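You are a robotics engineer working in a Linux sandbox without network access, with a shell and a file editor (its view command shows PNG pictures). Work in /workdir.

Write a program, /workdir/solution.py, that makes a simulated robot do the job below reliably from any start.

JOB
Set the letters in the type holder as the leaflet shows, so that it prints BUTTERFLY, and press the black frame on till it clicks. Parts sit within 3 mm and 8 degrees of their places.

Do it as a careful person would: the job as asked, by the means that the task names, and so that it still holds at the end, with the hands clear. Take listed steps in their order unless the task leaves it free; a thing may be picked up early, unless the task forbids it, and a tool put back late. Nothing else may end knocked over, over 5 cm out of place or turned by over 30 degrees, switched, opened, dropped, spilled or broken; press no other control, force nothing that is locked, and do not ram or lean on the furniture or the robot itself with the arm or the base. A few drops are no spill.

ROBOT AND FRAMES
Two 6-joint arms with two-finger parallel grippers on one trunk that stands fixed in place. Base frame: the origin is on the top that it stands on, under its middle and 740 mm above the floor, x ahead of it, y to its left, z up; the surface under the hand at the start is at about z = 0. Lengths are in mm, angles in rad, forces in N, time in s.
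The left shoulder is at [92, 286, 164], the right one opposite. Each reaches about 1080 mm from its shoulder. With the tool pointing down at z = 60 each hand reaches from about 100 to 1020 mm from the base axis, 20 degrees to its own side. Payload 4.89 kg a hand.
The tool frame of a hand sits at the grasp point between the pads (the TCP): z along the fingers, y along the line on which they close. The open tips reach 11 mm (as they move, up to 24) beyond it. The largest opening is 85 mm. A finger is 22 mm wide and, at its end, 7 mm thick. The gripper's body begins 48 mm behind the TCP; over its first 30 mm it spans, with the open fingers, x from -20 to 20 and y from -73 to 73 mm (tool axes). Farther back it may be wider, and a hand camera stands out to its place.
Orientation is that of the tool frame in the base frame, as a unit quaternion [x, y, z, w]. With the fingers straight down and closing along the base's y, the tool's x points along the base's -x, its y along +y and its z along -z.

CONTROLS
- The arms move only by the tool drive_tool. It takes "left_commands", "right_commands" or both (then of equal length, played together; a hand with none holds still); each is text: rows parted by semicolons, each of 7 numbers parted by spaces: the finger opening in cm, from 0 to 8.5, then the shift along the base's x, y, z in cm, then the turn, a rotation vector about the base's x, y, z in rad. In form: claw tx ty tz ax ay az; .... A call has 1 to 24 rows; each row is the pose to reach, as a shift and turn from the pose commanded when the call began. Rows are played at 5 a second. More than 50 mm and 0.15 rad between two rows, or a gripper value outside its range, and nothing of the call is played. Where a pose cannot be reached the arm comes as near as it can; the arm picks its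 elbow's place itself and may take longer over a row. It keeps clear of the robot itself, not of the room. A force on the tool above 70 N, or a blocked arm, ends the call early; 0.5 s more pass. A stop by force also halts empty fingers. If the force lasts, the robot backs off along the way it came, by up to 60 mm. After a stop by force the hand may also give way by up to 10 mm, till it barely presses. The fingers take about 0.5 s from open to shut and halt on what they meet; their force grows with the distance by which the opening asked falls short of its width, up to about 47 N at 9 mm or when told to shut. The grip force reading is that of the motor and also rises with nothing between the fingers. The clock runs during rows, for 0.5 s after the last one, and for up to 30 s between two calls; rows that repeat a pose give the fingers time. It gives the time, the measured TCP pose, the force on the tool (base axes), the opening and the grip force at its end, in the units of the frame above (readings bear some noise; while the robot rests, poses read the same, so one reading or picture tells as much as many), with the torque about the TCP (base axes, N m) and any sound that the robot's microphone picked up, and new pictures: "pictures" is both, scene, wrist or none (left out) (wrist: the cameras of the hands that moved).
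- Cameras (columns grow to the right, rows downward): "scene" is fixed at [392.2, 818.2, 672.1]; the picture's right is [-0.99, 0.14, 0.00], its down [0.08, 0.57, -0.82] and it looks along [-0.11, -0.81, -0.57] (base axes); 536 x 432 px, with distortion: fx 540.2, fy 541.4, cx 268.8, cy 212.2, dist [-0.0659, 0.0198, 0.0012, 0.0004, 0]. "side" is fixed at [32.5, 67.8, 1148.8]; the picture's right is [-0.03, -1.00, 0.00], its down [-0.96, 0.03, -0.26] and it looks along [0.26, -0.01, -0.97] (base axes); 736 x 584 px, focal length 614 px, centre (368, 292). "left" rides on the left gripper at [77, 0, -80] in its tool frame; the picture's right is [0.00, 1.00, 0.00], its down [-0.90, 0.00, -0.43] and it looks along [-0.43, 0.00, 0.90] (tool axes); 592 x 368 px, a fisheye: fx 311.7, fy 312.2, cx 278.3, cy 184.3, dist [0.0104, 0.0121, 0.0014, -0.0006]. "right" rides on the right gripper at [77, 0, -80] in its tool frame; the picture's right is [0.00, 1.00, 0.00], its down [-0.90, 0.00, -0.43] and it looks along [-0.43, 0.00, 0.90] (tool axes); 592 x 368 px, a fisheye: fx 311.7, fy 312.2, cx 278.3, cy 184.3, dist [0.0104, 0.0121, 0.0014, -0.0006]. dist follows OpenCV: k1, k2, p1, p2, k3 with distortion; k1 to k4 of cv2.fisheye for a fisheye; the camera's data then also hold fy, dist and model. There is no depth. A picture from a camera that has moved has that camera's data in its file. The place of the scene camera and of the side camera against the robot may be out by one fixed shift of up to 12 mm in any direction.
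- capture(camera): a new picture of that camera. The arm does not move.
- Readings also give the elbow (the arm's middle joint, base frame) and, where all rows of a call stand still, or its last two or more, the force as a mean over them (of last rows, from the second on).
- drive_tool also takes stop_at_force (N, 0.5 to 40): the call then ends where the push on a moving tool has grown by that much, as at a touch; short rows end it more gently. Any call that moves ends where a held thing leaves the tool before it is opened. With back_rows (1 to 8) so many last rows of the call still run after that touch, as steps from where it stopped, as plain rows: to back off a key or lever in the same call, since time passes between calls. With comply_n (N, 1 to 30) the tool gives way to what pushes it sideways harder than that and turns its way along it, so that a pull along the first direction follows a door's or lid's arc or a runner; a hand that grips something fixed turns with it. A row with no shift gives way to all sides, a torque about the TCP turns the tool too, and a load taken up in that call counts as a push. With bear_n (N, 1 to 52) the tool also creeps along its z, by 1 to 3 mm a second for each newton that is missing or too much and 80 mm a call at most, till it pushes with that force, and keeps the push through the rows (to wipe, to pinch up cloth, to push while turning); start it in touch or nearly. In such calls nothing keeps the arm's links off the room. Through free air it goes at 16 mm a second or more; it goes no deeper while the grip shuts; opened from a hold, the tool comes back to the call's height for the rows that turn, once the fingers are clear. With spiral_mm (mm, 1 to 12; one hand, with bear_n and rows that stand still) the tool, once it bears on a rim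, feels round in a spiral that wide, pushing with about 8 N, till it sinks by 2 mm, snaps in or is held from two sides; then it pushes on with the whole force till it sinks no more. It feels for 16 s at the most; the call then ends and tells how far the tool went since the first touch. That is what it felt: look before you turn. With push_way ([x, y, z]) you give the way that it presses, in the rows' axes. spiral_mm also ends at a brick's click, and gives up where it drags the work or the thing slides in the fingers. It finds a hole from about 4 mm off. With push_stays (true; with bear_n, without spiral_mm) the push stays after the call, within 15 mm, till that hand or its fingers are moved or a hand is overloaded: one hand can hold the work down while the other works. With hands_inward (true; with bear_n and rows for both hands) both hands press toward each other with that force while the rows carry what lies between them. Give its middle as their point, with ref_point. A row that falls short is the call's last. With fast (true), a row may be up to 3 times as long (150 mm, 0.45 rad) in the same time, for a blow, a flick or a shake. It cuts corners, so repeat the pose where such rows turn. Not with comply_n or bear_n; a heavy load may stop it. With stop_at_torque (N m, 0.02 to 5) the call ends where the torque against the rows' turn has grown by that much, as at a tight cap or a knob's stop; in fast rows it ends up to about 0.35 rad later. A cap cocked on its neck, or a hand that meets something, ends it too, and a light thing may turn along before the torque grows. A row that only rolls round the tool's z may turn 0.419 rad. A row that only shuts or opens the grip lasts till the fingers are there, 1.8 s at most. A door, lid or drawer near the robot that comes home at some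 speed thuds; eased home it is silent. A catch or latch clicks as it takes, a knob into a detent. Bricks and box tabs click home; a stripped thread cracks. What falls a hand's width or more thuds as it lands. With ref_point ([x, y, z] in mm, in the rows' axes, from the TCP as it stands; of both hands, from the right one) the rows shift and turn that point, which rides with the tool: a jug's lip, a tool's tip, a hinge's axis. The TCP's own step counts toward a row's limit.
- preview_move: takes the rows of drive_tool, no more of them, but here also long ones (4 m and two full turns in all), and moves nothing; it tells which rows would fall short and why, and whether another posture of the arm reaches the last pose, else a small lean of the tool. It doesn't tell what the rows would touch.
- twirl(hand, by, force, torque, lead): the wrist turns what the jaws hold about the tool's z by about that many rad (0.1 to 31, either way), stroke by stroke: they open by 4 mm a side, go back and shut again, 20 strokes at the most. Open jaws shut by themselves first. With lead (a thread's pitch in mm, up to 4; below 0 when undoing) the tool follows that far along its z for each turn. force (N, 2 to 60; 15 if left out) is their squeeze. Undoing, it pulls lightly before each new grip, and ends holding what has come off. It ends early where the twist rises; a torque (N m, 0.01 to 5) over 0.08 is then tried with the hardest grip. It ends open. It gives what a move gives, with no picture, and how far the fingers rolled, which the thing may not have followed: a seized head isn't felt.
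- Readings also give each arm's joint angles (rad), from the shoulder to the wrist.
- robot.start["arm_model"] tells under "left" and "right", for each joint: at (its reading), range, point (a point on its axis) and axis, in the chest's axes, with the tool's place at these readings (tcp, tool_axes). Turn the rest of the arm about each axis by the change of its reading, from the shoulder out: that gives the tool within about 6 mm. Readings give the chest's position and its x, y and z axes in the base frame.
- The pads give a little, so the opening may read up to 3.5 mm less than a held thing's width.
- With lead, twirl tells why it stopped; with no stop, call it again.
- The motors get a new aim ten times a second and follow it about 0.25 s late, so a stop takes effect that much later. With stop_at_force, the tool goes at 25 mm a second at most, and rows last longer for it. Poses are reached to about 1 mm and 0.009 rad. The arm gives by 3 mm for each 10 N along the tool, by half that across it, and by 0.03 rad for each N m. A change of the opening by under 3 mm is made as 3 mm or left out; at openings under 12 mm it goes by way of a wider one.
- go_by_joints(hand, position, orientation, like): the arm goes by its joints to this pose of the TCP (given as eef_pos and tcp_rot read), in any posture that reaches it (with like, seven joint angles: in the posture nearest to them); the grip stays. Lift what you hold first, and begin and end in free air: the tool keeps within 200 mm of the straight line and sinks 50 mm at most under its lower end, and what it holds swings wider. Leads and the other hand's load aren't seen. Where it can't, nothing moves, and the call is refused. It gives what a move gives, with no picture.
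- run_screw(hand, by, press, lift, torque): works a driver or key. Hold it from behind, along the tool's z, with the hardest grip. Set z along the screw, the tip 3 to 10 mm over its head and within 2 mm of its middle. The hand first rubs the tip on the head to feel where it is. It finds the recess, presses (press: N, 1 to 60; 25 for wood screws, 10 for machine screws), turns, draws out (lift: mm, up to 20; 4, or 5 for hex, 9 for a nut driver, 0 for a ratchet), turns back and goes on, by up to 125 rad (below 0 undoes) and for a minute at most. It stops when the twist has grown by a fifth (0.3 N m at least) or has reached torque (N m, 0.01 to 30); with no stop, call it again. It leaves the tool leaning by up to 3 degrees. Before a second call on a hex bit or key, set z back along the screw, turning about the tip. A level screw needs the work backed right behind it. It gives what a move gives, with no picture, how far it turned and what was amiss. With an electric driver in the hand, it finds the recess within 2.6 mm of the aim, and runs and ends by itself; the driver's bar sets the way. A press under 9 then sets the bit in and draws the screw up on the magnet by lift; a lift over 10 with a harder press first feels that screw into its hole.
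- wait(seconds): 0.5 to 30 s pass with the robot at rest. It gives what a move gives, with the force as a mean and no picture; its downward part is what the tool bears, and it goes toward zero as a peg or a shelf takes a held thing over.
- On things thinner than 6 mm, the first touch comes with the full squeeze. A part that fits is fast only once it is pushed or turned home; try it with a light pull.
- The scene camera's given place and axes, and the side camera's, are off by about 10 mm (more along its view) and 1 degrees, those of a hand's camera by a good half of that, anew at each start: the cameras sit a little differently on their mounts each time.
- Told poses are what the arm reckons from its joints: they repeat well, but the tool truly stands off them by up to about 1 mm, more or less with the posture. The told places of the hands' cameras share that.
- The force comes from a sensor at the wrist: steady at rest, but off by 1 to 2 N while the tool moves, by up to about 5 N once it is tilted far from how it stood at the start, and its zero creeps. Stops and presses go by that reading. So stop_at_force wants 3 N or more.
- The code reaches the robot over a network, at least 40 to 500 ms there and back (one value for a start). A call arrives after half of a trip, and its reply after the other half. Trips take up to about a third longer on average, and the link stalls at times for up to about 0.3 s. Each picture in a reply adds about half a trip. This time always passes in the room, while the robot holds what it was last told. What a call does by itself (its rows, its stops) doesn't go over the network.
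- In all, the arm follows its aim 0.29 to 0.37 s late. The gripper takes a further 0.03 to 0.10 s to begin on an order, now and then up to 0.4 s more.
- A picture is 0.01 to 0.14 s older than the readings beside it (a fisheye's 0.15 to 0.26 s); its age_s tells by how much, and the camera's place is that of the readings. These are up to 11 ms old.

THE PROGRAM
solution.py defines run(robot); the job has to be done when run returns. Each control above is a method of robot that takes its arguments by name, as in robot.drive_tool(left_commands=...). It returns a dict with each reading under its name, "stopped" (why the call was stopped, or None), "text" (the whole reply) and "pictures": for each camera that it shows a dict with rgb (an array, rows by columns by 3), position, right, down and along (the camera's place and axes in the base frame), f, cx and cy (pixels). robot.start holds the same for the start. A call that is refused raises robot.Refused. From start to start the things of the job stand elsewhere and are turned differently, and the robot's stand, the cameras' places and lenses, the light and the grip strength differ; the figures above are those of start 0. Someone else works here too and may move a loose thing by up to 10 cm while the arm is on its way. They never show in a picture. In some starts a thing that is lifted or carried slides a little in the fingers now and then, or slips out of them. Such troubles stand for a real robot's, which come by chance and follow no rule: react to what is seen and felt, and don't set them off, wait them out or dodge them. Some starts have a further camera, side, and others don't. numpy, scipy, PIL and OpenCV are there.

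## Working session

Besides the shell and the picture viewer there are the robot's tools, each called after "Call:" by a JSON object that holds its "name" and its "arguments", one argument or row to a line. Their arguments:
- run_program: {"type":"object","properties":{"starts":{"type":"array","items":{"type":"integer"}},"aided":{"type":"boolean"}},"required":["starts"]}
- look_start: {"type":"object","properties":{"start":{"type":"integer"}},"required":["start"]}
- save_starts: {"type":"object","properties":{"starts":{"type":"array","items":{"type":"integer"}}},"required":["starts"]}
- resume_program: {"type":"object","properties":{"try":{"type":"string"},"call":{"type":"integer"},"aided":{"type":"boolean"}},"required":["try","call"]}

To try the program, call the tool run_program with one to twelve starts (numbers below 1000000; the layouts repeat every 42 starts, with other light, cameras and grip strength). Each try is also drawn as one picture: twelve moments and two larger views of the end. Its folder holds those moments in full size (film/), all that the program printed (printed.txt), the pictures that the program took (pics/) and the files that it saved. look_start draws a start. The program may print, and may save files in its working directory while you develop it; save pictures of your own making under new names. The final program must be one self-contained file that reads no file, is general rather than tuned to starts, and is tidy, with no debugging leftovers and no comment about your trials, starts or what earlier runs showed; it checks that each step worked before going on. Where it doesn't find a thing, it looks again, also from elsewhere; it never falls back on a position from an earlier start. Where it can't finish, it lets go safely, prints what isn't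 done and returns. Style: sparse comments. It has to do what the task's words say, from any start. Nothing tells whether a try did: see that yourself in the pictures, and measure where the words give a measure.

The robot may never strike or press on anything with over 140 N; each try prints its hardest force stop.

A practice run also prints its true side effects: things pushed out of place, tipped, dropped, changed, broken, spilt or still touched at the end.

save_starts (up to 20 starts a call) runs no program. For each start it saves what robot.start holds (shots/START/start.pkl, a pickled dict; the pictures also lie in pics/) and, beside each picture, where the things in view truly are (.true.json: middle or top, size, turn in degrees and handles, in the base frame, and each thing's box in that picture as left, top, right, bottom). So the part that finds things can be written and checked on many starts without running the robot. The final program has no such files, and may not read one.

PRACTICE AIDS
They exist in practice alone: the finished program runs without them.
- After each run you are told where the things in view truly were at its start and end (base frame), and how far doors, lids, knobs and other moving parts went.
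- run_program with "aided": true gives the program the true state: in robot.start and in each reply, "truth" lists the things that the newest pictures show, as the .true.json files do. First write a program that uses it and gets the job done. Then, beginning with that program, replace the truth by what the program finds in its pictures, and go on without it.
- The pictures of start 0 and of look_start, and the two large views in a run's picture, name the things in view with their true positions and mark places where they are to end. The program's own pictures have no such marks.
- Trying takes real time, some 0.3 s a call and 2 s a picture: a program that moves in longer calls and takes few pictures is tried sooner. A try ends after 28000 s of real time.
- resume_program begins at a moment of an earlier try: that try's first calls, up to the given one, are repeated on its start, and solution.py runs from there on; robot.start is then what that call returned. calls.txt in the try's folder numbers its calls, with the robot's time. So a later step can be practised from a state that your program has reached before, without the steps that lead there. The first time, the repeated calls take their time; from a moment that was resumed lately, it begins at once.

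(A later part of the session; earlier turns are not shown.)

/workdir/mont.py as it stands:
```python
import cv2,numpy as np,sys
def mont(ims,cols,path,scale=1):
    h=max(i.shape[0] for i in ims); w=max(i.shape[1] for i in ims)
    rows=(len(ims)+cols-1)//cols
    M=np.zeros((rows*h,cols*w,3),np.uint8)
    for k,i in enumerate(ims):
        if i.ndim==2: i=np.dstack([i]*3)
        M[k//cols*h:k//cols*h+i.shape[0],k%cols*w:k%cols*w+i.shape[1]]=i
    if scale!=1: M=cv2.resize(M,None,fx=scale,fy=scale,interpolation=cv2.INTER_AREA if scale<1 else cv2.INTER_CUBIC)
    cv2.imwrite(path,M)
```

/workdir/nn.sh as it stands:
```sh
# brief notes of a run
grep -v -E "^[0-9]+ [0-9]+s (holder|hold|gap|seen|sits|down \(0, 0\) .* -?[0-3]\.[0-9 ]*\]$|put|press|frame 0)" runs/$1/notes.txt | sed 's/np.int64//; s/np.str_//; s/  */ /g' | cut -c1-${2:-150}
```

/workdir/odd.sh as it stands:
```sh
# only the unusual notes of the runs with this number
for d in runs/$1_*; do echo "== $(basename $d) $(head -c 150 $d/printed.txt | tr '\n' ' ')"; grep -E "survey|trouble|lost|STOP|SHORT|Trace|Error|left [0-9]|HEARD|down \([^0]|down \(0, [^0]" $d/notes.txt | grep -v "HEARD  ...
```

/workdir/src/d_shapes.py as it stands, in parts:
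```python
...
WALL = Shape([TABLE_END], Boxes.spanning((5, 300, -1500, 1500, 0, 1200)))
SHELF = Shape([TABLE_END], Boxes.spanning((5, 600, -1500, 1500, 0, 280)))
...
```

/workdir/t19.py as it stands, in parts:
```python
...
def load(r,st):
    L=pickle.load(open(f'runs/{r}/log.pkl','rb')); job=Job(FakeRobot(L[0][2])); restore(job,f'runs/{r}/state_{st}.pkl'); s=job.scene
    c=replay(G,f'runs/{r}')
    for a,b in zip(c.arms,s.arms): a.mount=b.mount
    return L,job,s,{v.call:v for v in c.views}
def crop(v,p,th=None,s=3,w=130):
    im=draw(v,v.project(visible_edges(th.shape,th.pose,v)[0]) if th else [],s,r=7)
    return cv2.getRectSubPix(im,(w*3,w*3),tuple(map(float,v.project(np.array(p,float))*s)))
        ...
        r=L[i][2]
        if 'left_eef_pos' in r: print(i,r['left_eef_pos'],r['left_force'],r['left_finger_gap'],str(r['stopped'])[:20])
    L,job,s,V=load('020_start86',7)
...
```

Call:
{"name": "run_program", "arguments": {
  "starts": [93,94,95,96,97,98,99,100,101,102,103,104]
}}

```text
start 93: the program did not end by itself; ended at 16 s after 5 calls; force stops 0; side effects: none; picture: runs/023_start93/film.png
truly, at the start (base frame, mm): letter b stamp middle [298.0, 233.0, 23.0], turned 44.0 degrees; letter u stamp middle [269.0, -463.0, 23.0], turned 21.0 degrees; letter t stamp middle [282.0, 276.0, 23.0], turned -21.0 degrees; letter t stamp middle [507.0, -416.0, 7.0], turned 4.0 degrees; letter e stamp middle [481.0, 252.0, 23.0], turned -155.0 degrees; letter r stamp middle [162.0, 64.0, 15.0], turned 172.0 degrees; letter f stamp middle [161.0, -304.0, 15.0], turned 70.0 degrees; letter l stamp middle [208.0, 92.0, 7.0], turned -42.0 degrees; letter y stamp middle [501.0, 104.0, 15.0], turned -34.0 degrees; clamp frame middle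 [435.0, -373.0, 21.0], turned -92.0 degrees; stamp leaflet middle [627.0, -88.0, 133.0], turned -90.0 degrees; floral fabric middle [387.0, 430.0, 24.0], its own corners [[320.0, 520.0, 5.0], [261.0, 424.0, 0.0], [400.0, 341.0, 26.0], [510.0, 343.0, 1.0]], 23% lying open; letter a stamp middle [353.0, 246.0, 23.0], turned -90.0 degrees; letter board middle [354.0, 176.0, 4.0], turned -90.0 degrees; type holder middle [317.0, -97.0, 16.0], turned -90.0 degrees; letter v stamp middle [342.0, -311.0, 23.0], turned -87.0 degrees
truly, at the end (base frame, mm): letter b stamp middle [298.0, 233.0, 23.0], turned 44.0 degrees; letter u stamp middle [269.0, -463.0, 23.0], turned 21.0 degrees; letter t stamp middle [282.0, 276.0, 23.0], turned -21.0 degrees; letter t stamp middle [507.0, -416.0, 7.0], turned 4.0 degrees; letter e stamp middle [481.0, 252.0, 23.0], turned -155.0 degrees; letter r stamp middle [162.0, 64.0, 15.0], turned 172.0 degrees; letter f stamp middle [161.0, -304.0, 15.0], turned 70.0 degrees; letter l stamp middle [208.0, 92.0, 7.0], turned -42.0 degrees; letter y stamp middle [501.0, 104.0, 15.0], turned -34.0 degrees; clamp frame middle [435.0, -373.0, 21.0], turned -92.0 degrees; type holder middle [317.0, -97.0, 16.0], turned -90.0 degrees; letter p stamp middle [354.0, 106.0, 23.0], turned -83.0 degrees; letter v stamp middle [342.0, -311.0, 23.0], turned -87.0 degrees; stamp leaflet middle [627.0, -88.0, 133.0], turned -90.0 degrees; type board middle [355.0, -371.0, 9.0], turned -92.0 degrees; letter board middle [354.0, 176.0, 4.0], turned -90.0 degrees

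start 94: the simulator could not run this start; take another

start 95: the program ran to its end; ended at 685 s after 327 calls; force stops 0; side effects: none; picture: runs/023_start95/film.png
truly, at the start (base frame, mm): letter b stamp middle [359.0, 241.0, 23.0], turned 8.0 degrees; letter u stamp middle [143.0, -344.0, 15.0], turned 49.0 degrees; letter t stamp middle [204.0, 201.0, 23.0], turned 15.0 degrees; letter t stamp middle [325.0, -183.0, 23.0], turned -102.0 degrees; letter e stamp middle [386.0, 176.0, 23.0], turned 18.0 degrees; letter r stamp middle [200.0, 353.0, 7.0], turned 105.0 degrees; letter f stamp middle [241.0, -190.0, 23.0], turned -23.0 degrees; letter l stamp middle [228.0, 281.0, 23.0], turned -81.0 degrees; letter y stamp middle [456.0, 263.0, 19.0], turned -99.0 degrees; clamp frame middle [387.0, -302.0, 21.0], turned -90.0 degrees; stamp leaflet middle [574.0, -46.0, 133.0], turned -88.0 degrees; floral fabric middle [336.0, 480.0, 24.0], its own corners [[270.0, 570.0, 5.0], [211.0, 474.0, 0.0], [350.0, 391.0, 26.0], [460.0, 393.0, 1.0]], 23% lying open; type holder middle [267.0, -47.0, 16.0], turned -90.0 degrees; letter a stamp middle [308.0, 288.0, 23.0], turned -85.0 degrees; letter v stamp middle [292.0, -242.0, 23.0], turned -85.0 degrees; letter p stamp middle [320.0, 149.0, 23.0], turned -78.0 degrees
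truly, at the end (base frame, mm): letter b stamp middle [267.0, -115.0, 37.0], turned -90.0 degrees; letter u stamp middle [267.0, -98.0, 37.0], turned -90.0 degrees; letter t stamp middle [267.0, -81.0, 37.0], turned -91.0 degrees; letter t stamp middle [267.0, -64.0, 37.0], turned -90.0 degrees; letter e stamp middle [267.0, -47.0, 37.0], turned -90.0 degrees; letter r stamp middle [267.0, -29.0, 37.0], turned -90.0 degrees; letter f stamp middle [267.0, -12.0, 37.0], turned -90.0 degrees; letter l stamp middle [267.0, 5.0, 37.0], turned -90.0 degrees; letter y stamp middle [267.0, 22.0, 37.0], turned -90.0 degrees; clamp frame middle [267.0, -47.0, 36.0], turned -90.0 degrees; type holder middle [267.0, -47.0, 16.0], turned -90.0 degrees; letter v stamp middle [292.0, -242.0, 23.0], turned -85.0 degrees; letter p stamp middle [320.0, 149.0, 23.0], turned -78.0 degrees; stamp leaflet middle [574.0, -46.0, 133.0], turned -88.0 degrees; type board middle [307.0, -302.0, 9.0], turned -90.0 degrees; letter board middle [314.0, 219.0, 4.0], turned -85.0 degrees
BUTTERFLY is set, and the frame has clicked on.
calls 328 real 1479 cpu 140

start 96: the program ran to its end; ended at 573 s after 212 calls; force stops 0; side effects: none; picture: runs/023_start96/film.png
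truly, at the start (base frame, mm): letter b stamp middle [481.0, 132.0, 23.0], turned -19.0 degrees; letter u stamp middle [251.0, -364.0, 23.0], turned -144.0 degrees; letter t stamp middle [272.0, 270.0, 23.0], turned -63.0 degrees; letter t stamp middle [298.0, -231.0, 15.0], turned 124.0 degrees; letter e stamp middle [352.0, 323.0, 11.0], turned 17.0 degrees; letter r stamp middle [167.0, 65.0, 15.0], turned -111.0 degrees; letter f stamp middle [264.0, -264.0, 23.0], turned -40.0 degrees; letter l stamp middle [103.0, 110.0, 15.0], turned -81.0 degrees; letter y stamp middle [450.0, 96.0, 23.0], turned -93.0 degrees; clamp frame middle [428.0, -390.0, 21.0], turned -98.0 degrees; stamp leaflet middle [610.0, -190.0, 133.0], turned -90.0 degrees; floral fabric middle [387.0, 430.0, 24.0], its own corners [[320.0, 520.0, 5.0], [261.0, 424.0, 0.0], [400.0, 341.0, 26.0], [510.0, 343.0, 1.0]], 23% lying open; letter a stamp middle [357.0, 228.0, 23.0], turned -90.0 degrees; type holder middle [317.0, -97.0, 16.0], turned -90.0 degrees; letter v stamp middle [342.0, -318.0, 23.0], turned -93.0 degrees; letter board middle [357.0, 158.0, 4.0], turned -90.0 degrees
truly, at the end (base frame, mm): letter b stamp middle [317.0, -166.0, 37.0], turned -90.0 degrees; letter u stamp middle [318.0, -148.0, 37.0], turned -90.0 degrees; letter t stamp middle [317.0, -114.0, 37.0], turned -90.0 degrees; letter t stamp middle [317.0, -130.0, 37.0], turned -90.0 degrees; letter e stamp middle [317.0, -96.0, 37.0], turned -90.0 degrees; letter r stamp middle [318.0, -79.0, 37.0], turned -90.0 degrees; letter f stamp middle [318.0, -62.0, 37.0], turned -90.0 degrees; letter l stamp middle [318.0, -45.0, 37.0], turned -90.0 degrees; letter y stamp middle [318.0, -28.0, 37.0], turned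 -90.0 degrees; clamp frame middle [318.0, -96.0, 36.0], turned -91.0 degrees; type holder middle [318.0, -96.0, 16.0], turned -90.0 degrees; letter p stamp middle [357.0, 88.0, 23.0], turned -83.0 degrees; letter v stamp middle [342.0, -318.0, 23.0], turned -93.0 degrees; stamp leaflet middle [610.0, -190.0, 133.0], turned -90.0 degrees; letter board middle [357.0, 158.0, 4.0], turned -90.0 degrees; type board middle [348.0, -379.0, 9.0], turned -98.0 degrees
BUTTERFLY is set, and the frame has clicked on.
calls 213 real 1385 cpu 151

start 97: the simulator could not run this start; take another

start 98: the program did not end by itself; ended at 9 s after 4 calls; force stops 0; side effects: none; picture: runs/023_start98/film.png
truly, at the start (base frame, mm): letter b stamp middle [376.0, 316.0, 23.0], turned 177.0 degrees; letter u stamp middle [186.0, -348.0, 23.0], turned -8.0 degrees; letter t stamp middle [146.0, 89.0, 15.0], turned 103.0 degrees; letter t stamp middle [445.0, -364.0, 15.0], turned 38.0 degrees; letter e stamp middle [423.0, 165.0, 23.0], turned 35.0 degrees; letter r stamp middle [235.0, 283.0, 23.0], turned 17.0 degrees; letter f stamp middle [178.0, -168.0, 23.0], turned 168.0 degrees; letter l stamp middle [91.0, 115.0, 15.0], turned 43.0 degrees; letter y stamp middle [432.0, 321.0, 23.0], turned 79.0 degrees; clamp frame middle [372.0, -307.0, 21.0], turned -96.0 degrees; stamp leaflet middle [577.0, -47.0, 133.0], turned -90.0 degrees; floral fabric middle [337.0, 480.0, 24.0], its own corners [[270.0, 570.0, 5.0], [211.0, 474.0, 0.0], [350.0, 391.0, 26.0], [460.0, 393.0, 1.0]], 23% lying open; letter a stamp middle [333.0, 283.0, 23.0], turned -92.0 degrees; type holder middle [267.0, -47.0, 16.0], turned -90.0 degrees; letter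 board middle [331.0, 213.0, 4.0], turned -92.0 degrees; letter p stamp middle [329.0, 143.0, 23.0], turned -85.0 degrees
truly, at the end (base frame, mm): letter b stamp middle [376.0, 316.0, 23.0], turned 177.0 degrees; letter u stamp middle [186.0, -348.0, 23.0], turned -8.0 degrees; letter t stamp middle [146.0, 89.0, 15.0], turned 103.0 degrees; letter t stamp middle [445.0, -364.0, 15.0], turned 38.0 degrees; letter e stamp middle [423.0, 165.0, 23.0], turned 35.0 degrees; letter r stamp middle [235.0, 283.0, 23.0], turned 17.0 degrees; letter f stamp middle [178.0, -168.0, 23.0], turned 168.0 degrees; letter l stamp middle [91.0, 115.0, 15.0], turned 43.0 degrees; letter y stamp middle [432.0, 321.0, 23.0], turned 79.0 degrees; clamp frame middle [372.0, -307.0, 21.0], turned -96.0 degrees; stamp leaflet middle [577.0, -47.0, 133.0], turned -90.0 degrees; type holder middle [267.0, -47.0, 16.0], turned -90.0 degrees; letter p stamp middle [329.0, 143.0, 23.0], turned -85.0 degrees; letter board middle [331.0, 213.0, 4.0], turned -92.0 degrees; letter v stamp middle [284.0, -237.0, 23.0], turned -91.0 degrees; letter a stamp middle [333.0, 283.0, 23.0], turned -92.0 degrees

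start 99: the program ran to its end; ended at 475 s after 170 calls; force stops 0; side effects: none; picture: runs/023_start99/film.png
truly, at the start (base frame, mm): letter b stamp middle [317.0, 253.0, 23.0], turned -22.0 degrees; letter u stamp middle [282.0, -389.0, 23.0], turned -102.0 degrees; letter t stamp middle [292.0, 318.0, 23.0], turned -15.0 degrees; letter t stamp middle [349.0, -335.0, 23.0], turned 73.0 degrees; letter e stamp middle [393.0, 98.0, 23.0], turned 36.0 degrees; letter r stamp middle [279.0, 89.0, 23.0], turned -151.0 degrees; letter f stamp middle [255.0, -176.0, 23.0], turned 81.0 degrees; letter l stamp middle [242.0, 169.0, 23.0], turned -29.0 degrees; letter y stamp middle [351.0, 187.0, 23.0], turned 93.0 degrees; clamp frame middle [441.0, -295.0, 21.0], turned -94.0 degrees; stamp leaflet middle [633.0, 49.0, 133.0], turned -90.0 degrees; letter p stamp middle [356.0, 129.0, 23.0], turned -87.0 degrees; type holder middle [317.0, -47.0, 16.0], turned -90.0 degrees; floral fabric middle [387.0, 480.0, 24.0], its own corners [[320.0, 570.0, 5.0], [261.0, 474.0, 0.0], [400.0, 391.0, 26.0], [510.0, 393.0, 1.0]], 23% lying open; letter v stamp middle [350.0, -228.0, 23.0], turned -89.0 degrees; letter board middle [362.0, 199.0, 4.0], turned -94.0 degrees
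truly, at the end (base frame, mm): letter b stamp middle [317.0, -115.0, 37.0], turned -90.0 degrees; letter u stamp middle [317.0, -98.0, 37.0], turned -90.0 degrees; letter t stamp middle [317.0, -64.0, 37.0], turned -90.0 degrees; letter t stamp middle [317.0, -81.0, 37.0], turned -91.0 degrees; letter e stamp middle [317.0, -47.0, 37.0], turned -90.0 degrees; letter r stamp middle [317.0, -29.0, 37.0], turned -90.0 degrees; letter f stamp middle [317.0, -12.0, 37.0], turned -90.0 degrees; letter l stamp middle [317.0, 5.0, 37.0], turned -90.0 degrees; letter y stamp middle [317.0, 23.0, 37.0], turned -90.0 degrees; clamp frame middle [317.0, -46.0, 36.0], turned -90.0 degrees; type holder middle [317.0, -46.0, 16.0], turned -90.0 degrees; letter p stamp middle [356.0, 129.0, 23.0], turned -87.0 degrees; letter v stamp middle [350.0, -228.0, 23.0], turned -89.0 degrees; type board middle [361.0, -289.0, 9.0], turned -94.0 degrees; letter board middle [362.0, 199.0, 4.0], turned -94.0 degrees; stamp leaflet middle [633.0, 49.0, 133.0], turned -90.0 degrees
BUTTERFLY is set, and the frame has clicked on.
calls 171 real 1236 cpu 116

start 100: the simulator could not run this start; take another

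start 101: the program ran to its end; ended at 619 s after 215 calls; force stops 0; side effects: none; picture: runs/023_start101/film.png
truly, at the start (base frame, mm): letter b stamp middle [390.0, 28.0, 23.0], turned -75.0 degrees; letter u stamp middle [179.0, -345.0, 15.0], turned -62.0 degrees; letter t stamp middle [179.0, 84.0, 15.0], turned 70.0 degrees; letter t stamp middle [358.0, -198.0, 11.0], turned -17.0 degrees; letter e stamp middle [327.0, 214.0, 23.0], turned 3.0 degrees; letter r stamp middle [273.0, 142.0, 23.0], turned 55.0 degrees; letter f stamp middle [265.0, -234.0, 23.0], turned 55.0 degrees; letter l stamp middle [268.0, 246.0, 23.0], turned 91.0 degrees; letter y stamp middle [354.0, 305.0, 11.0], turned -14.0 degrees; clamp frame middle [450.0, -351.0, 21.0], turned -90.0 degrees; stamp leaflet middle [627.0, -97.0, 133.0], turned -90.0 degrees; floral fabric middle [387.0, 430.0, 24.0], its own corners [[320.0, 520.0, 5.0], [261.0, 424.0, 0.0], [400.0, 341.0, 26.0], [510.0, 343.0, 1.0]], 23% lying open; letter a stamp middle [371.0, 209.0, 23.0], turned -90.0 degrees; letter v stamp middle [355.0, -291.0, 23.0], turned -85.0 degrees; letter board middle [371.0, 139.0, 4.0], turned -90.0 degrees; type board middle [370.0, -351.0, 9.0], turned -90.0 degrees
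truly, at the end (base frame, mm): letter b stamp middle [317.0, -165.0, 37.0], turned -90.0 degrees; letter u stamp middle [317.0, -149.0, 37.0], turned -90.0 degrees; letter t stamp middle [317.0, -131.0, 37.0], turned -90.0 degrees; letter t stamp middle [317.0, -114.0, 37.0], turned -90.0 degrees; letter e stamp middle [316.0, -96.0, 37.0], turned -90.0 degrees; letter r stamp middle [316.0, -79.0, 37.0], turned -90.0 degrees; letter f stamp middle [316.0, -62.0, 37.0], turned -90.0 degrees; letter l stamp middle [316.0, -45.0, 37.0], turned -90.0 degrees; letter y stamp middle [316.0, -28.0, 37.0], turned -90.0 degrees; clamp frame middle [317.0, -97.0, 36.0], turned -90.0 degrees; type holder middle [317.0, -97.0, 16.0], turned -90.0 degrees; letter p stamp middle [371.0, 69.0, 23.0], turned -83.0 degrees; letter v stamp middle [355.0, -291.0, 23.0], turned -85.0 degrees; letter board middle [371.0, 139.0, 4.0], turned -90.0 degrees; stamp leaflet middle [627.0, -97.0, 133.0], turned -90.0 degrees; type board middle [370.0, -351.0, 9.0], turned -90.0 degrees
BUTTERFLY is set, and the frame has clicked on.
calls 216 real 1390 cpu 127

start 102: the program ran to its end; ended at 587 s after 195 calls; force stops 0; side effects: none; picture: runs/023_start102/film.png
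truly, at the start (base frame, mm): letter b stamp middle [346.0, 444.0, 15.0], turned -176.0 degrees; letter u stamp middle [158.0, -235.0, 15.0], turned 69.0 degrees; letter t stamp middle [242.0, 442.0, 15.0], turned 89.0 degrees; letter t stamp middle [324.0, -159.0, 23.0], turned -167.0 degrees; letter e stamp middle [511.0, 273.0, 7.0], turned 22.0 degrees; letter r stamp middle [173.0, 217.0, 15.0], turned 177.0 degrees; letter f stamp middle [192.0, -106.0, 15.0], turned -8.0 degrees; letter l stamp middle [259.0, 388.0, 23.0], turned -28.0 degrees; letter y stamp middle [425.0, 348.0, 23.0], turned -88.0 degrees; clamp frame middle [455.0, -191.0, 21.0], turned -86.0 degrees; type holder middle [317.0, 53.0, 16.0], turned -90.0 degrees; stamp leaflet middle [630.0, 67.0, 133.0], turned -90.0 degrees; letter p stamp middle [357.0, 238.0, 23.0], turned -83.0 degrees; letter v stamp middle [356.0, -137.0, 23.0], turned -81.0 degrees; floral fabric middle [387.0, 580.0, 24.0], its own corners [[320.0, 670.0, 5.0], [261.0, 574.0, 0.0], [400.0, 491.0, 26.0], [510.0, 493.0, 1.0]], 23% lying open; type board middle [375.0, -196.0, 9.0], turned -86.0 degrees
truly, at the end (base frame, mm): letter b stamp middle [317.0, -16.0, 37.0], turned -90.0 degrees; letter u stamp middle [316.0, 1.0, 37.0], turned -90.0 degrees; letter t stamp middle [316.0, 36.0, 37.0], turned -90.0 degrees; letter t stamp middle [316.0, 19.0, 37.0], turned -90.0 degrees; letter e stamp middle [317.0, 53.0, 37.0], turned -90.0 degrees; letter r stamp middle [316.0, 71.0, 37.0], turned -90.0 degrees; letter f stamp middle [317.0, 88.0, 37.0], turned -90.0 degrees; letter l stamp middle [316.0, 105.0, 37.0], turned -90.0 degrees; letter y stamp middle [316.0, 122.0, 37.0], turned -90.0 degrees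; clamp frame middle [317.0, 53.0, 36.0], turned -90.0 degrees; type holder middle [317.0, 53.0, 16.0], turned -90.0 degrees; letter p stamp middle [357.0, 238.0, 23.0], turned -83.0 degrees; letter v stamp middle [356.0, -137.0, 23.0], turned -81.0 degrees; type board middle [375.0, -196.0, 9.0], turned -86.0 degrees; stamp leaflet middle [630.0, 67.0, 133.0], turned -90.0 degrees; letter board middle [357.0, 308.0, 4.0], turned -90.0 degrees
BUTTERFLY is set, and the frame has clicked on.
calls 196 real 1325 cpu 112

start 103: the program ran to its end; ended at 434 s after 139 calls; force stops 0; side effects: none; picture: runs/023_start103/film.png
truly, at the start (base frame, mm): letter b stamp middle [422.0, 111.0, 23.0], turned 31.0 degrees; letter u stamp middle [212.0, -337.0, 18.0], turned -63.0 degrees; letter t stamp middle [204.0, 106.0, 15.0], turned -30.0 degrees; letter t stamp middle [333.0, -443.0, 23.0], turned 82.0 degrees; letter e stamp middle [511.0, 303.0, 7.0], turned 98.0 degrees; letter r stamp middle [254.0, 166.0, 23.0], turned 21.0 degrees; letter f stamp middle [209.0, -299.0, 7.0], turned 168.0 degrees; letter l stamp middle [284.0, 233.0, 23.0], turned -85.0 degrees; letter y stamp middle [514.0, 78.0, 7.0], turned -127.0 degrees; clamp frame middle [439.0, -377.0, 21.0], turned -90.0 degrees; stamp leaflet middle [627.0, -97.0, 133.0], turned -90.0 degrees; floral fabric middle [387.0, 430.0, 24.0], its own corners [[320.0, 520.0, 5.0], [261.0, 424.0, 0.0], [400.0, 341.0, 26.0], [510.0, 343.0, 1.0]], 23% lying open; letter a stamp middle [364.0, 235.0, 23.0], turned -89.0 degrees; letter v stamp middle [344.0, -317.0, 23.0], turned -85.0 degrees; letter board middle [366.0, 165.0, 4.0], turned -89.0 degrees; type holder middle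 [317.0, -97.0, 16.0], turned -90.0 degrees
truly, at the end (base frame, mm): letter b stamp middle [317.0, -166.0, 37.0], turned -90.0 degrees; letter u stamp middle [317.0, -149.0, 37.0], turned -90.0 degrees; letter t stamp middle [317.0, -131.0, 37.0], turned -90.0 degrees; letter t stamp middle [317.0, -115.0, 37.0], turned -90.0 degrees; letter e stamp middle [473.0, 322.0, 7.0], turned 170.0 degrees; letter r stamp middle [254.0, 166.0, 23.0], turned 21.0 degrees; letter f stamp middle [209.0, -299.0, 7.0], turned 168.0 degrees; letter l stamp middle [284.0, 233.0, 23.0], turned -85.0 degrees; letter y stamp middle [514.0, 78.0, 7.0], turned -127.0 degrees; clamp frame middle [440.0, -377.0, 21.0], turned -90.0 degrees; floral fabric middle [386.0, 430.0, 24.0], its own corners [[320.0, 520.0, 5.0], [261.0, 424.0, 0.0], [399.0, 342.0, 27.0], [509.0, 342.0, 2.0]], 22% lying open; letter a stamp middle [364.0, 235.0, 23.0], turned -89.0 degrees; letter board middle [366.0, 165.0, 4.0], turned -89.0 degrees; letter p stamp middle [367.0, 95.0, 23.0], turned -82.0 degrees; journal leaflet middle [589.0, 839.0, 93.0], turned -90.0 degrees
Not done (stopped in row 8 (left hand): the arm was blocked (forearm on something outside); the commanded pose is now the measured one): the letters ERFLY are not set, and the frame is not on.
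calls 140 real 1204 cpu 149

start 104: the simulator could not run this start; take another
```

```bash
cd /workdir; free -m; cat /sys/fs/cgroup/memory.max /sys/fs/cgroup/memory.peak 2>/dev/null; grep -E "oom" /sys/fs/cgroup/memory.events 2>/dev/null; cat runs/023_start93/printed.txt runs/023_start93/calls.txt; ls runs/023_start93; df -h /workdir | tail -1; bash odd.sh 023 110 14
```

```text
               total        used        free      shared  buff/cache   available
Mem:            3984         339        3354          13         516        3644
Swap:              0           0           0
1 1.3 s drive_tool
2 2.2 s drive_tool
3 5.9 s drive_tool
4 8.1 s drive_tool
5 16.0 s drive_tool
calls.txt
film
film.png
pics
printed.txt
solution.py
/dev/vda        252G  3.9G   78G   5% /
== 023_start100 
== 023_start101 BUTTERFLY is set, and the frame has clicked on. calls 216 real 1390 cpu 127 
31 97s survey [316.83 -96.98 0.01] [ 450.15 -350.56 16.87] True VRETFPAULTBY?
213 616s STOP stopped in row 1 (right hand): the held thing left the tool; the commanded pose is now the
== 023_start102 BUTTERFLY is set, and the frame has clicked on. calls 196 real 1325 cpu 112 
31 105s survey [317.12 52.81 -0. ] [ 454.85 -191.22 16.95] True TVAPURFLTYB?
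== 023_start103 Not done (stopped in row 8 (left hand): the arm was blocked (forearm on something outside); the commanded pose is now the measured one): the letters E
31 92s survey [316.87 -96.72 -0.01] [ 439.2 -376.92 16.76] True ATTVBRLPU???
107 308s trouble the grip missed
138 432s STOP stopped in row 8 (left hand): the arm was blocked (forearm on something outside); the comm
== 023_start104 
== 023_start93 
== 023_start94 
== 023_start95 BUTTERFLY is set, and the frame has clicked on. calls 328 real 1479 cpu 140 
28 93s survey [266.65 -47.02 -0.05] [ 386.76 -301.93 16.93] True TLPAVBETFYU?
43 134s SHORT row 6 (row 6: the arm would meet the robot's body; short by 6.0 mm and 0.0 rad)
45 138s trouble fell short
50 154s SHORT row 6 (row 6: the arm would meet the robot's body; short by 3.0 mm and 0.0 rad)
52 157s trouble fell short
57 170s SHORT row 1 (row 1: the arm would meet the robot's body; short by 4.0 mm and 0.017 rad)
59 173s trouble fell short
63 182s STOP stopped in row 8 (right hand): the arm was blocked (arm near the robot's body); the comman
63 182s trouble stopped in row 8 (right hand): the arm was blocked (arm near the robot's body); the commanded 
69 191s trouble no clear way for the arm
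72 191s trouble no clear way for the arm
75 191s trouble no clear way for the arm
78 191s trouble no clear way for the arm
82 199s trouble no clear way for the arm
== 023_start96 BUTTERFLY is set, and the frame has clicked on. calls 213 real 1385 cpu 151 
31 94s survey [316.76 -96.77 -0.01] [ 561.08 -308.61 16.97] True VTTYRAULPBFE
111 314s down (-0.9, 0) [-0.41 0.35 9.71]
120 327s down (0, -0.9) [-0.11 -0.95 1.21]
145 386s down (-0.9, 0) [-0.92 -0.08 1.39]
171 444s down (-0.9, 0) [-0.22 -0.02 7.43]
179 469s trouble no arm can take the frame
182 483s trouble no arm can take the frame
189 518s trouble no arm can take the frame
210 570s STOP stopped in row 1 (right hand): the held thing left the tool; the commanded pose is now the
== 023_start97 
== 023_start98 
== 023_start99 BUTTERFLY is set, and the frame has clicked on. calls 171 real 1236 cpu 116 
36 117s survey [317.09 -46.86 0.06] [ 440.63 -294.93 16.92] True YTTVPLBAFUREgrep: runs/023_start100/notes.txt: No such file or directory
grep: runs/023_start104/notes.txt: No such file or directory
grep: runs/023_start93/notes.txt: No such file or directory
grep: runs/023_start94/notes.txt: No such file or directory
grep: runs/023_start97/notes.txt: No such file or directory
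grep: runs/023_start98/notes.txt: No such file or directory
```

```bash
cd /workdir; dmesg 2>/dev/null | grep -i -E "killed process" | tail -3 | cut -c1-200; bash nn.sh 023_start103 170 | tail -22; echo; bash nn.sh 023_start96 140 | tail -32; grep -E "frame" runs/023_start96/notes.txt | head -0
```

```text
114 335s search E ?513,78:0.54 F208,-299:0.76
115 340s search E ?513,78:0.54 F208,-299:0.76 ?471,323:0.62
116 343s search E ?513,78:0.54 F208,-299:0.76
117 347s search E ?513,78:0.54 F208,-299:0.76
118 352s search E ?513,78:0.54 F208,-299:0.76 ?471,323:0.63
119 355s search E ?513,78:0.54 F208,-299:0.76 ?471,323:0.60
122 361s search E ?513,78:0.54 F208,-299:0.76 L471,323:0.65
124 366s search E ?513,78:0.54 F208,-299:0.76 L471,323:0.65
125 370s search E ?513,78:0.54 F208,-299:0.76 L471,323:0.65
126 375s search E ?513,78:0.54 F208,-299:0.76 L471,323:0.65
127 381s search E ?513,78:0.54 F208,-299:0.76 L471,323:0.65
128 386s search E ?513,78:0.54 F208,-299:0.76 L471,323:0.65
129 390s search E ?513,78:0.54 F208,-299:0.76 L471,323:0.65
130 396s search E ?513,78:0.54 F208,-299:0.76 L471,323:0.65
131 400s search E ?513,78:0.54 F208,-299:0.76 L471,323:0.65
132 404s search E ?513,78:0.54 F208,-299:0.76 L471,323:0.65
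133 408s search E ?513,78:0.54 F208,-299:0.76 L471,323:0.65
134 414s search E ?513,78:0.54 F208,-299:0.76 L471,323:0.65
135 418s search E ?513,78:0.54 F208,-299:0.76 L471,323:0.65
136 422s search E ?513,78:0.54 F208,-299:0.76 L471,323:0.65
137 426s search E ?513,78:0.54 F208,-299:0.76 L471,323:0.65
138 432s STOP stopped in row 8 (left hand): the arm was blocked (forearm on something outside); the comm

31 94s > B B [480.58 132.14 23.46] 0 ('left', 0.7, 'setting', 0) False
42 124s > U U [ 251.47 -364.12 23.45] 0 ('left', 0.7, 'setting', 0) False
53 150s > T T [ 297.79 -230.77 15.45] 0 ('right', 0.7, 'setting', 0) False
68 190s > T T [271.82 269.94 23.48] 0 ('right', 0.7, 'setting', 0) False
79 219s > E E [351.71 322.99 10.88] 99 ('left', 0.7, (11596), 0) [270. 80. 18.9]
90 253s > E E [270.09 80.65 18.9 ] 99 ('left', 0.7, (4245), 0) [270. 80. 23.5]
99 284s > E E [270.13 80.18 23.5 ] 0 ('left', 0.7, 'setting', 0) False
108 309s down (0, 0) [ 0.19 -0.45 8.81]
111 314s down (-0.9, 0) [-0.41 0.35 9.71]
114 318s down (0.9, 0) [ 0.49 -0.25 9.01]
117 322s down (0, 0.9) [-0.11 0.55 10.01]
120 327s down (0, -0.9) [-0.11 -0.95 1.21]
122 331s > R R [166.51 64.94 15.38] 0 ('left', 0.7, 'setting', 0) False
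133 358s > F F [ 263.94 -263.78 23.45] 0 ('left', 0.7, 'setting', 0) False
142 381s down (0, 0) [-0.21 0.02 10.09]
145 386s down (-0.9, 0) [-0.92 -0.08 1.39]
147 390s > L L [102.93 110.06 15.44] 0 ('left', 0.7, 'setting', 0) False
159 417s > Y Y [449.47 95.93 23.45] 0 ('left', 0.7, 'setting', 0) False
168 440s down (0, 0) [0.12 0.42 7.52]
171 444s down (-0.9, 0) [-0.22 -0.02 7.43]
174 449s down (0.9, 0) [ 0.58 -0.12 -0.47]
178 460s frame search 0.48 [ 433.98 -359.48 -1.17]
179 469s trouble no arm can take the frame
181 474s frame search 0.48 [ 535.29 -318.12 7.13]
182 483s trouble no arm can take the frame
184 488s frame search 0.48 [ 542.89 -300.88 -19.36]
186 499s frame search 0.49 [ 582.49 -331.23 20.47]
188 510s frame search 0.65 [ 421.35 -393.6 5.04]
189 518s trouble no arm can take the frame
190 522s > frame [ 427.07 -393. 7.12] -1.71 ('right', 0.7, 0, 0)
209 568s HEARD snap
210 570s STOP stopped in row 1 (right hand): the held thing left the tool; the commanded pose is now the
```

```bash
cd /workdir; bash nn.sh 023_start95 130 | sed -n '3,200p' | grep -v "no clear way" | awk 'NR<22 || NR%6==0' | head -40; grep -c "no clear way" runs/023_start95/notes.txt
```

```text
39 121s > U U [ 142.81 -344.1 15.5 ] 0 ('right', 0.7, (291), 0) [150. -20. 15.5]
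43 134s SHORT row 6 (row 6: the arm would meet the robot's body; short by 6.0 mm and 0.0 rad)
right joints a
45 138s trouble fell short
47 141s search U ?199,352:0.67 U143,-344:0.81
47 141s > U U [ 143.05 -344.64 15.5 ] 0 ('right', 0.7, (3520), 0) [ 390. -100. 15.5]
50 154s SHORT row 6 (row 6: the arm would meet the robot's body; short by 3.0 mm and 0.0 rad)
right joints a
52 157s trouble fell short
54 163s search U ?199,352:0.67 U143,-344:0.80
54 163s > U U [ 143.27 -344.47 15.49] 0 ('right', 0.7, (347), 0) [150. -20. 15.5]
57 170s SHORT row 1 (row 1: the arm would meet the robot's body; short by 4.0 mm and 0.017 rad)
right joints
59 173s trouble fell short
61 177s search U ?199,352:0.67 U143,-344:0.88
61 177s > U U [ 143.25 -344.64 15.49] 0 ('right', 0.7, (409), 0) [150. -20. 15.5]
63 182s STOP stopped in row 8 (right hand): the arm was blocked (arm near the robot's body); the comman
63 182s trouble stopped in row 8 (right hand): the arm was blocked (arm near the robot's body); the commanded pose is now the meas
65 186s search U ?199,352:0.67 U143,-344:0.80
65 186s > U U [ 143.03 -344.47 15.49] 0 ('left', 0.7, (3576), 0) [150. -20. 15.5]
69 191s > U U [ 143.03 -344.47 15.49] 0 ('left', 0.7, (3520), 0) [ 390. -100. 15.5]
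78 191s > U U [ 143.03 -344.47 15.49] 0 ('left', 1.4, (3576), 0) [150. -20. 15.5]
99 211s > U U [ 143.03 -344.47 15.49] 0 ('right', 0.7, (3520), 0.3) [ 390. -100. 15.5]
118 221s > U U [ 143.03 -344.47 15.49] 0 ('left', 0.7, (291), 0.3) [ 390. -100. 15.5]
138 234s > U U [ 143.03 -344.47 15.49] 0 ('left', 0.7, (7280), 0.3) [150. -20. 15.5]
159 246s > U U [ 143.03 -344.47 15.49] 0 ('left', 0, (7280), 0.3) [150. -20. 15.5]
202 355s > T T [ 324.75 -182.72 23.49] 0 ('right', 0.7, 'setting', 0) False
255 498s > R R [389.92 0.38 15.5 ] 0 ('right', 0.7, 'setting', 0) False
29
```

```bash
cd /workdir; grep -v -E "holder|hold |sits|down" runs/023_start103/notes.txt | sed 's/  */ /g' | awk '$1>=95 && $1<=122' | cut -c1-140; cat > t22.py <<'E'
from t19 import *
L,job,s,V=load('023_start103',3)
ims=[]
for k in sorted(V):
    if 97<=k<=122:
        v=V[k]; p=np.array([511,303,7.]) if k<108 else np.array([473,322,7.])
        ims.append(cv2.putText(crop(v,p,None,3,80),str(k),(3,15),0,.6,(255,255,255),2))
mont(ims[:18],6,'v/a.png')
for i in range(134,140):
    r=L[i][2]
    if 'left_eef_pos' in r: print(i,r['left_eef_pos'],r['left_elbow'],r['left_joint angles'],r['left_force'])
print([(t.shape is SHELF,t.middle) for t in s.things if t.shape in (WALL,SHELF)])
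E
python3 t22.py
```

```text
97 268s search E ?510,302:0.61 ?209,-299:0.69 ?513,78:0.54
98 276s search E ?209,-299:0.69 ?513,78:0.54 ?510,302:0.65
100 284s search E ?513,78:0.54 ?510,302:0.65 F208,-299:0.76
102 293s search E ?513,78:0.54 F208,-299:0.76 E511,304:0.85
102 293s > E E [511.1 304.06 7. ] 90 ('left', 0.7, np.int64(13418), 0.3) [450. 180. 15.]
103 300s seen E 0.61 0.87 [-0.68 -0.74 0. -0. -0. 0.01]
105 305s gap 22.40
107 308s trouble the grip missed
108 312s search E ?513,78:0.54 F208,-299:0.76 ?471,323:0.69
109 316s search E ?513,78:0.54 F208,-299:0.76
110 320s search E ?513,78:0.54 F208,-299:0.76 ?471,323:0.63
111 324s search E ?513,78:0.54 F208,-299:0.76
112 328s search E ?513,78:0.54 F208,-299:0.76 ?471,323:0.66
113 332s search E ?513,78:0.54 F208,-299:0.76
114 335s search E ?513,78:0.54 F208,-299:0.76
115 340s search E ?513,78:0.54 F208,-299:0.76 ?471,323:0.62
116 343s search E ?513,78:0.54 F208,-299:0.76
117 347s search E ?513,78:0.54 F208,-299:0.76
118 352s search E ?513,78:0.54 F208,-299:0.76 ?471,323:0.63
119 355s search E ?513,78:0.54 F208,-299:0.76 ?471,323:0.60
122 361s search E ?513,78:0.54 F208,-299:0.76 L471,323:0.65
134 [547.1, 465.9, 150.7] [72.9, 419.9, 588.9] [-0.534, 0.026, 0.0, 2.103, 2.124, 1.257, 1.559] [-0.1, -0.2, 0.5]
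135 [571.8, 271.5, 151.0] [123.1, 420.0, 584.0] [-0.117, 0.147, 0.0, 1.957, 2.063, 1.262, 1.443] [0.1, -0.2, 0.5]
136 [371.3, 471.7, 151.1] [-37.0, 311.0, 563.0] [-0.794, -0.351, 0.0, 2.34, 1.756, 1.354, 0.749] [1.1, 0.1, 0.3]
137 [371.9, 271.7, 150.0] [-95.0, 382.0, 558.0] [-0.197, -0.386, 0.0, 2.407, 1.95, 1.265, 1.36] [0.4, 0.2, 0.1]
138 [564.5, 432.8, 149.0] [88.0, 426.0, 588.0] [-0.452, 0.065, 0.0, 2.07, 2.136, 1.255, 1.618] [0.3, 0.3, 0.0]
139 [564.5, 433.0, 220.2] [55.9, 410.0, 589.0] [-0.452, -0.019, 0.0, 1.951, 1.936, 1.255, 1.618] [0.0, -0.1, -0.1]
[(False, array([ 316.7 , -747.85,   -0.  ])), (True, array([317.54, 582.95,  -0.  ])), (False, array([711.11, -96.64,   0.12]))]
```

View /workdir/v/a.png

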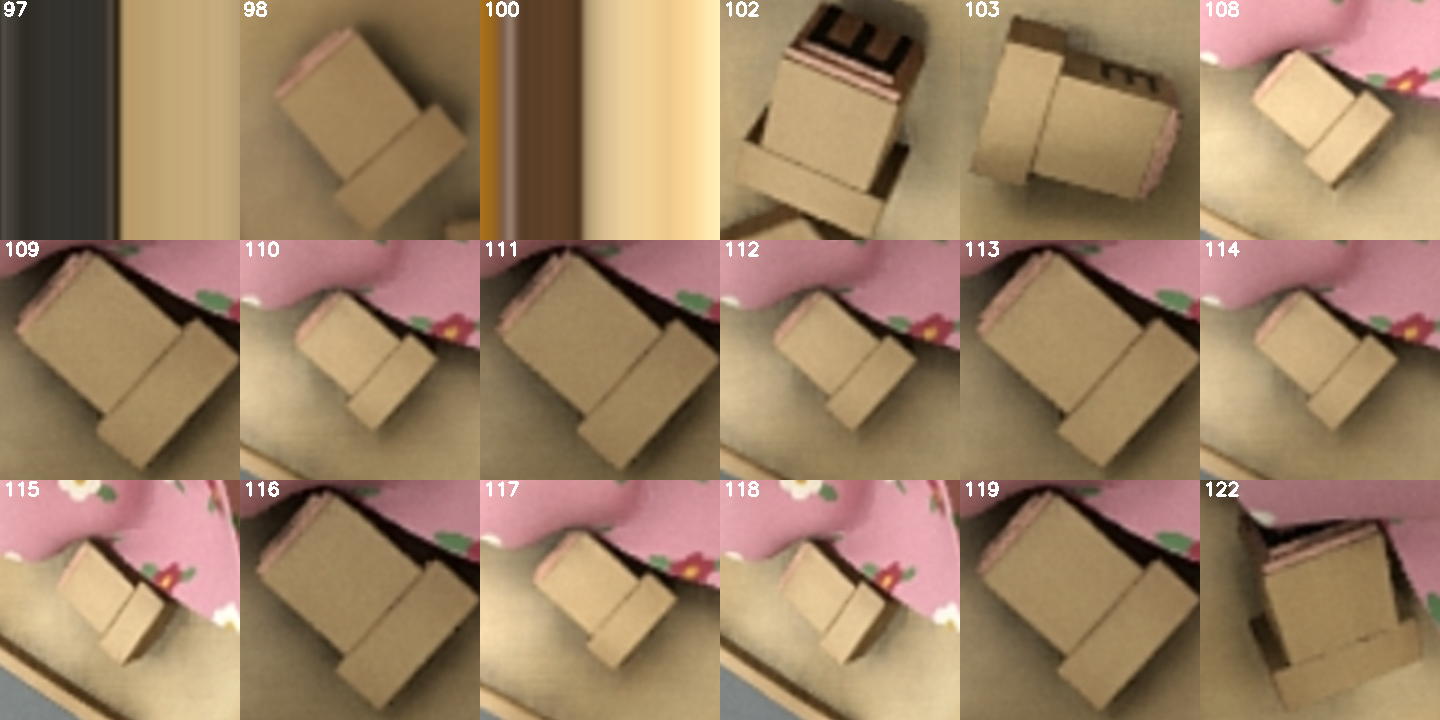

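View /workdir/runs/023_start103/film.png

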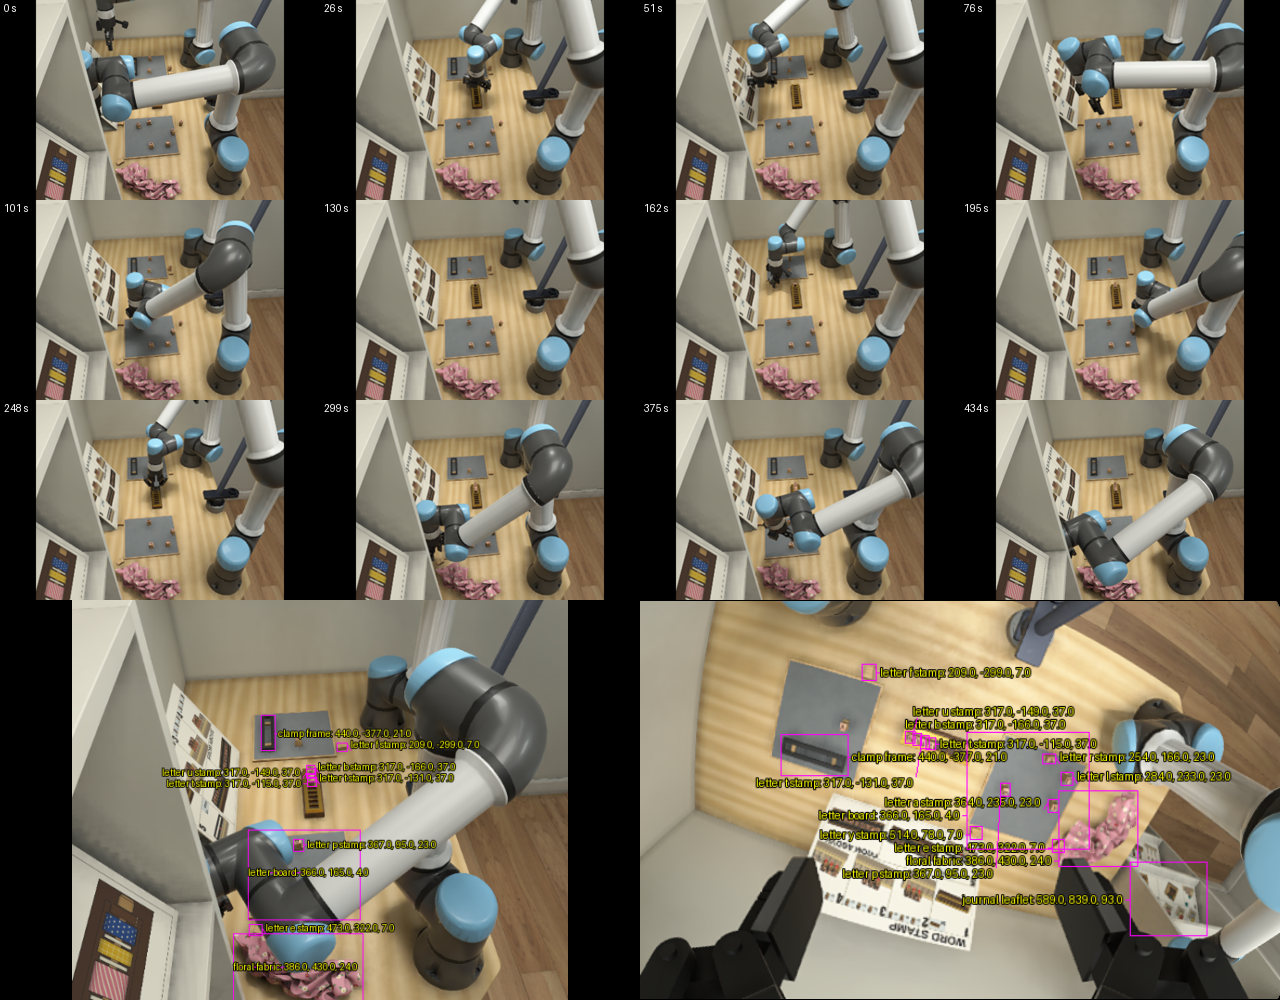

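```bash
cd /workdir; python3 - <<'E'
from dev import *
import json
L=pickle.load(open('runs/023_start103/log.pkl','rb'))
for i in range(103,109):
    r=L[i][2]
    if 'left_eef_pos' in r: print(i,r['left_eef_pos'],r['left_tcp_rot'],r['left_force'],r['left_finger_gap'],r['left_grip_force'],r.get('heard'))
out=[]
for s in range(46):
    d=json.load(open(f'shots/{s}/pics/000_scene.json')); p=np.array(d['position']); a=np.array(d['along'])
    q=np.array([450,650,400])-p; out.append((float(a@q/np.linalg.norm(q)),s,p.round().tolist()))
out.sort(reverse=True); print(out[:6])
mont([cv2.imread(f'shots/{s}/pics/000_scene.png') for _,s,_ in out[:5]]+[cv2.resize(cv2.imread('shots/0/pics/000_side.png'),(536,425))],3,'v/a.png')
E
```

```text
103 [520.8, 297.1, 77.1] [0.292, 0.956, 0.001, 0.002] [0.6, -0.4, -0.1] 47.3 0.0 None
104 [520.5, 297.0, 26.6] [0.288, 0.958, 0.001, 0.001] [0.4, -0.4, 0.6] 47.3 0.0 None
105 [520.4, 297.0, 26.5] [0.288, 0.958, 0.001, 0.001] [0.6, -0.5, 0.3] 22.4 0.2 None
106 [520.4, 297.0, 26.5] [0.288, 0.958, 0.001, 0.001] [0.3, -0.7, 0.4] 47.3 0.0 None
107 [520.3, 296.8, 76.2] [0.288, 0.958, 0.001, 0.001] [0.2, -0.5, -0.1] 47.3 0.1 None
108 [535.1, 262.2, 150.8] [0.495, 0.855, 0.077, -0.135] [0.6, -0.1, -0.5] 85.1 0.1 None
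[(0.9685023632644574, 18, [407.0, 1084.0, 771.0]), (0.924579484905951, 9, [160.0, 969.0, 974.0]), (0.9242125353750553, 41, [191.0, 948.0, 1004.0]), (0.9199462380864711, 39, [-337.0, 1153.0, 975.0]), (0.9185253173836396, 32, [-273.0, 48.0, 1488.0]), (0.9104457030318595, 4, [468.0, 794.0, 1217.0])]
```

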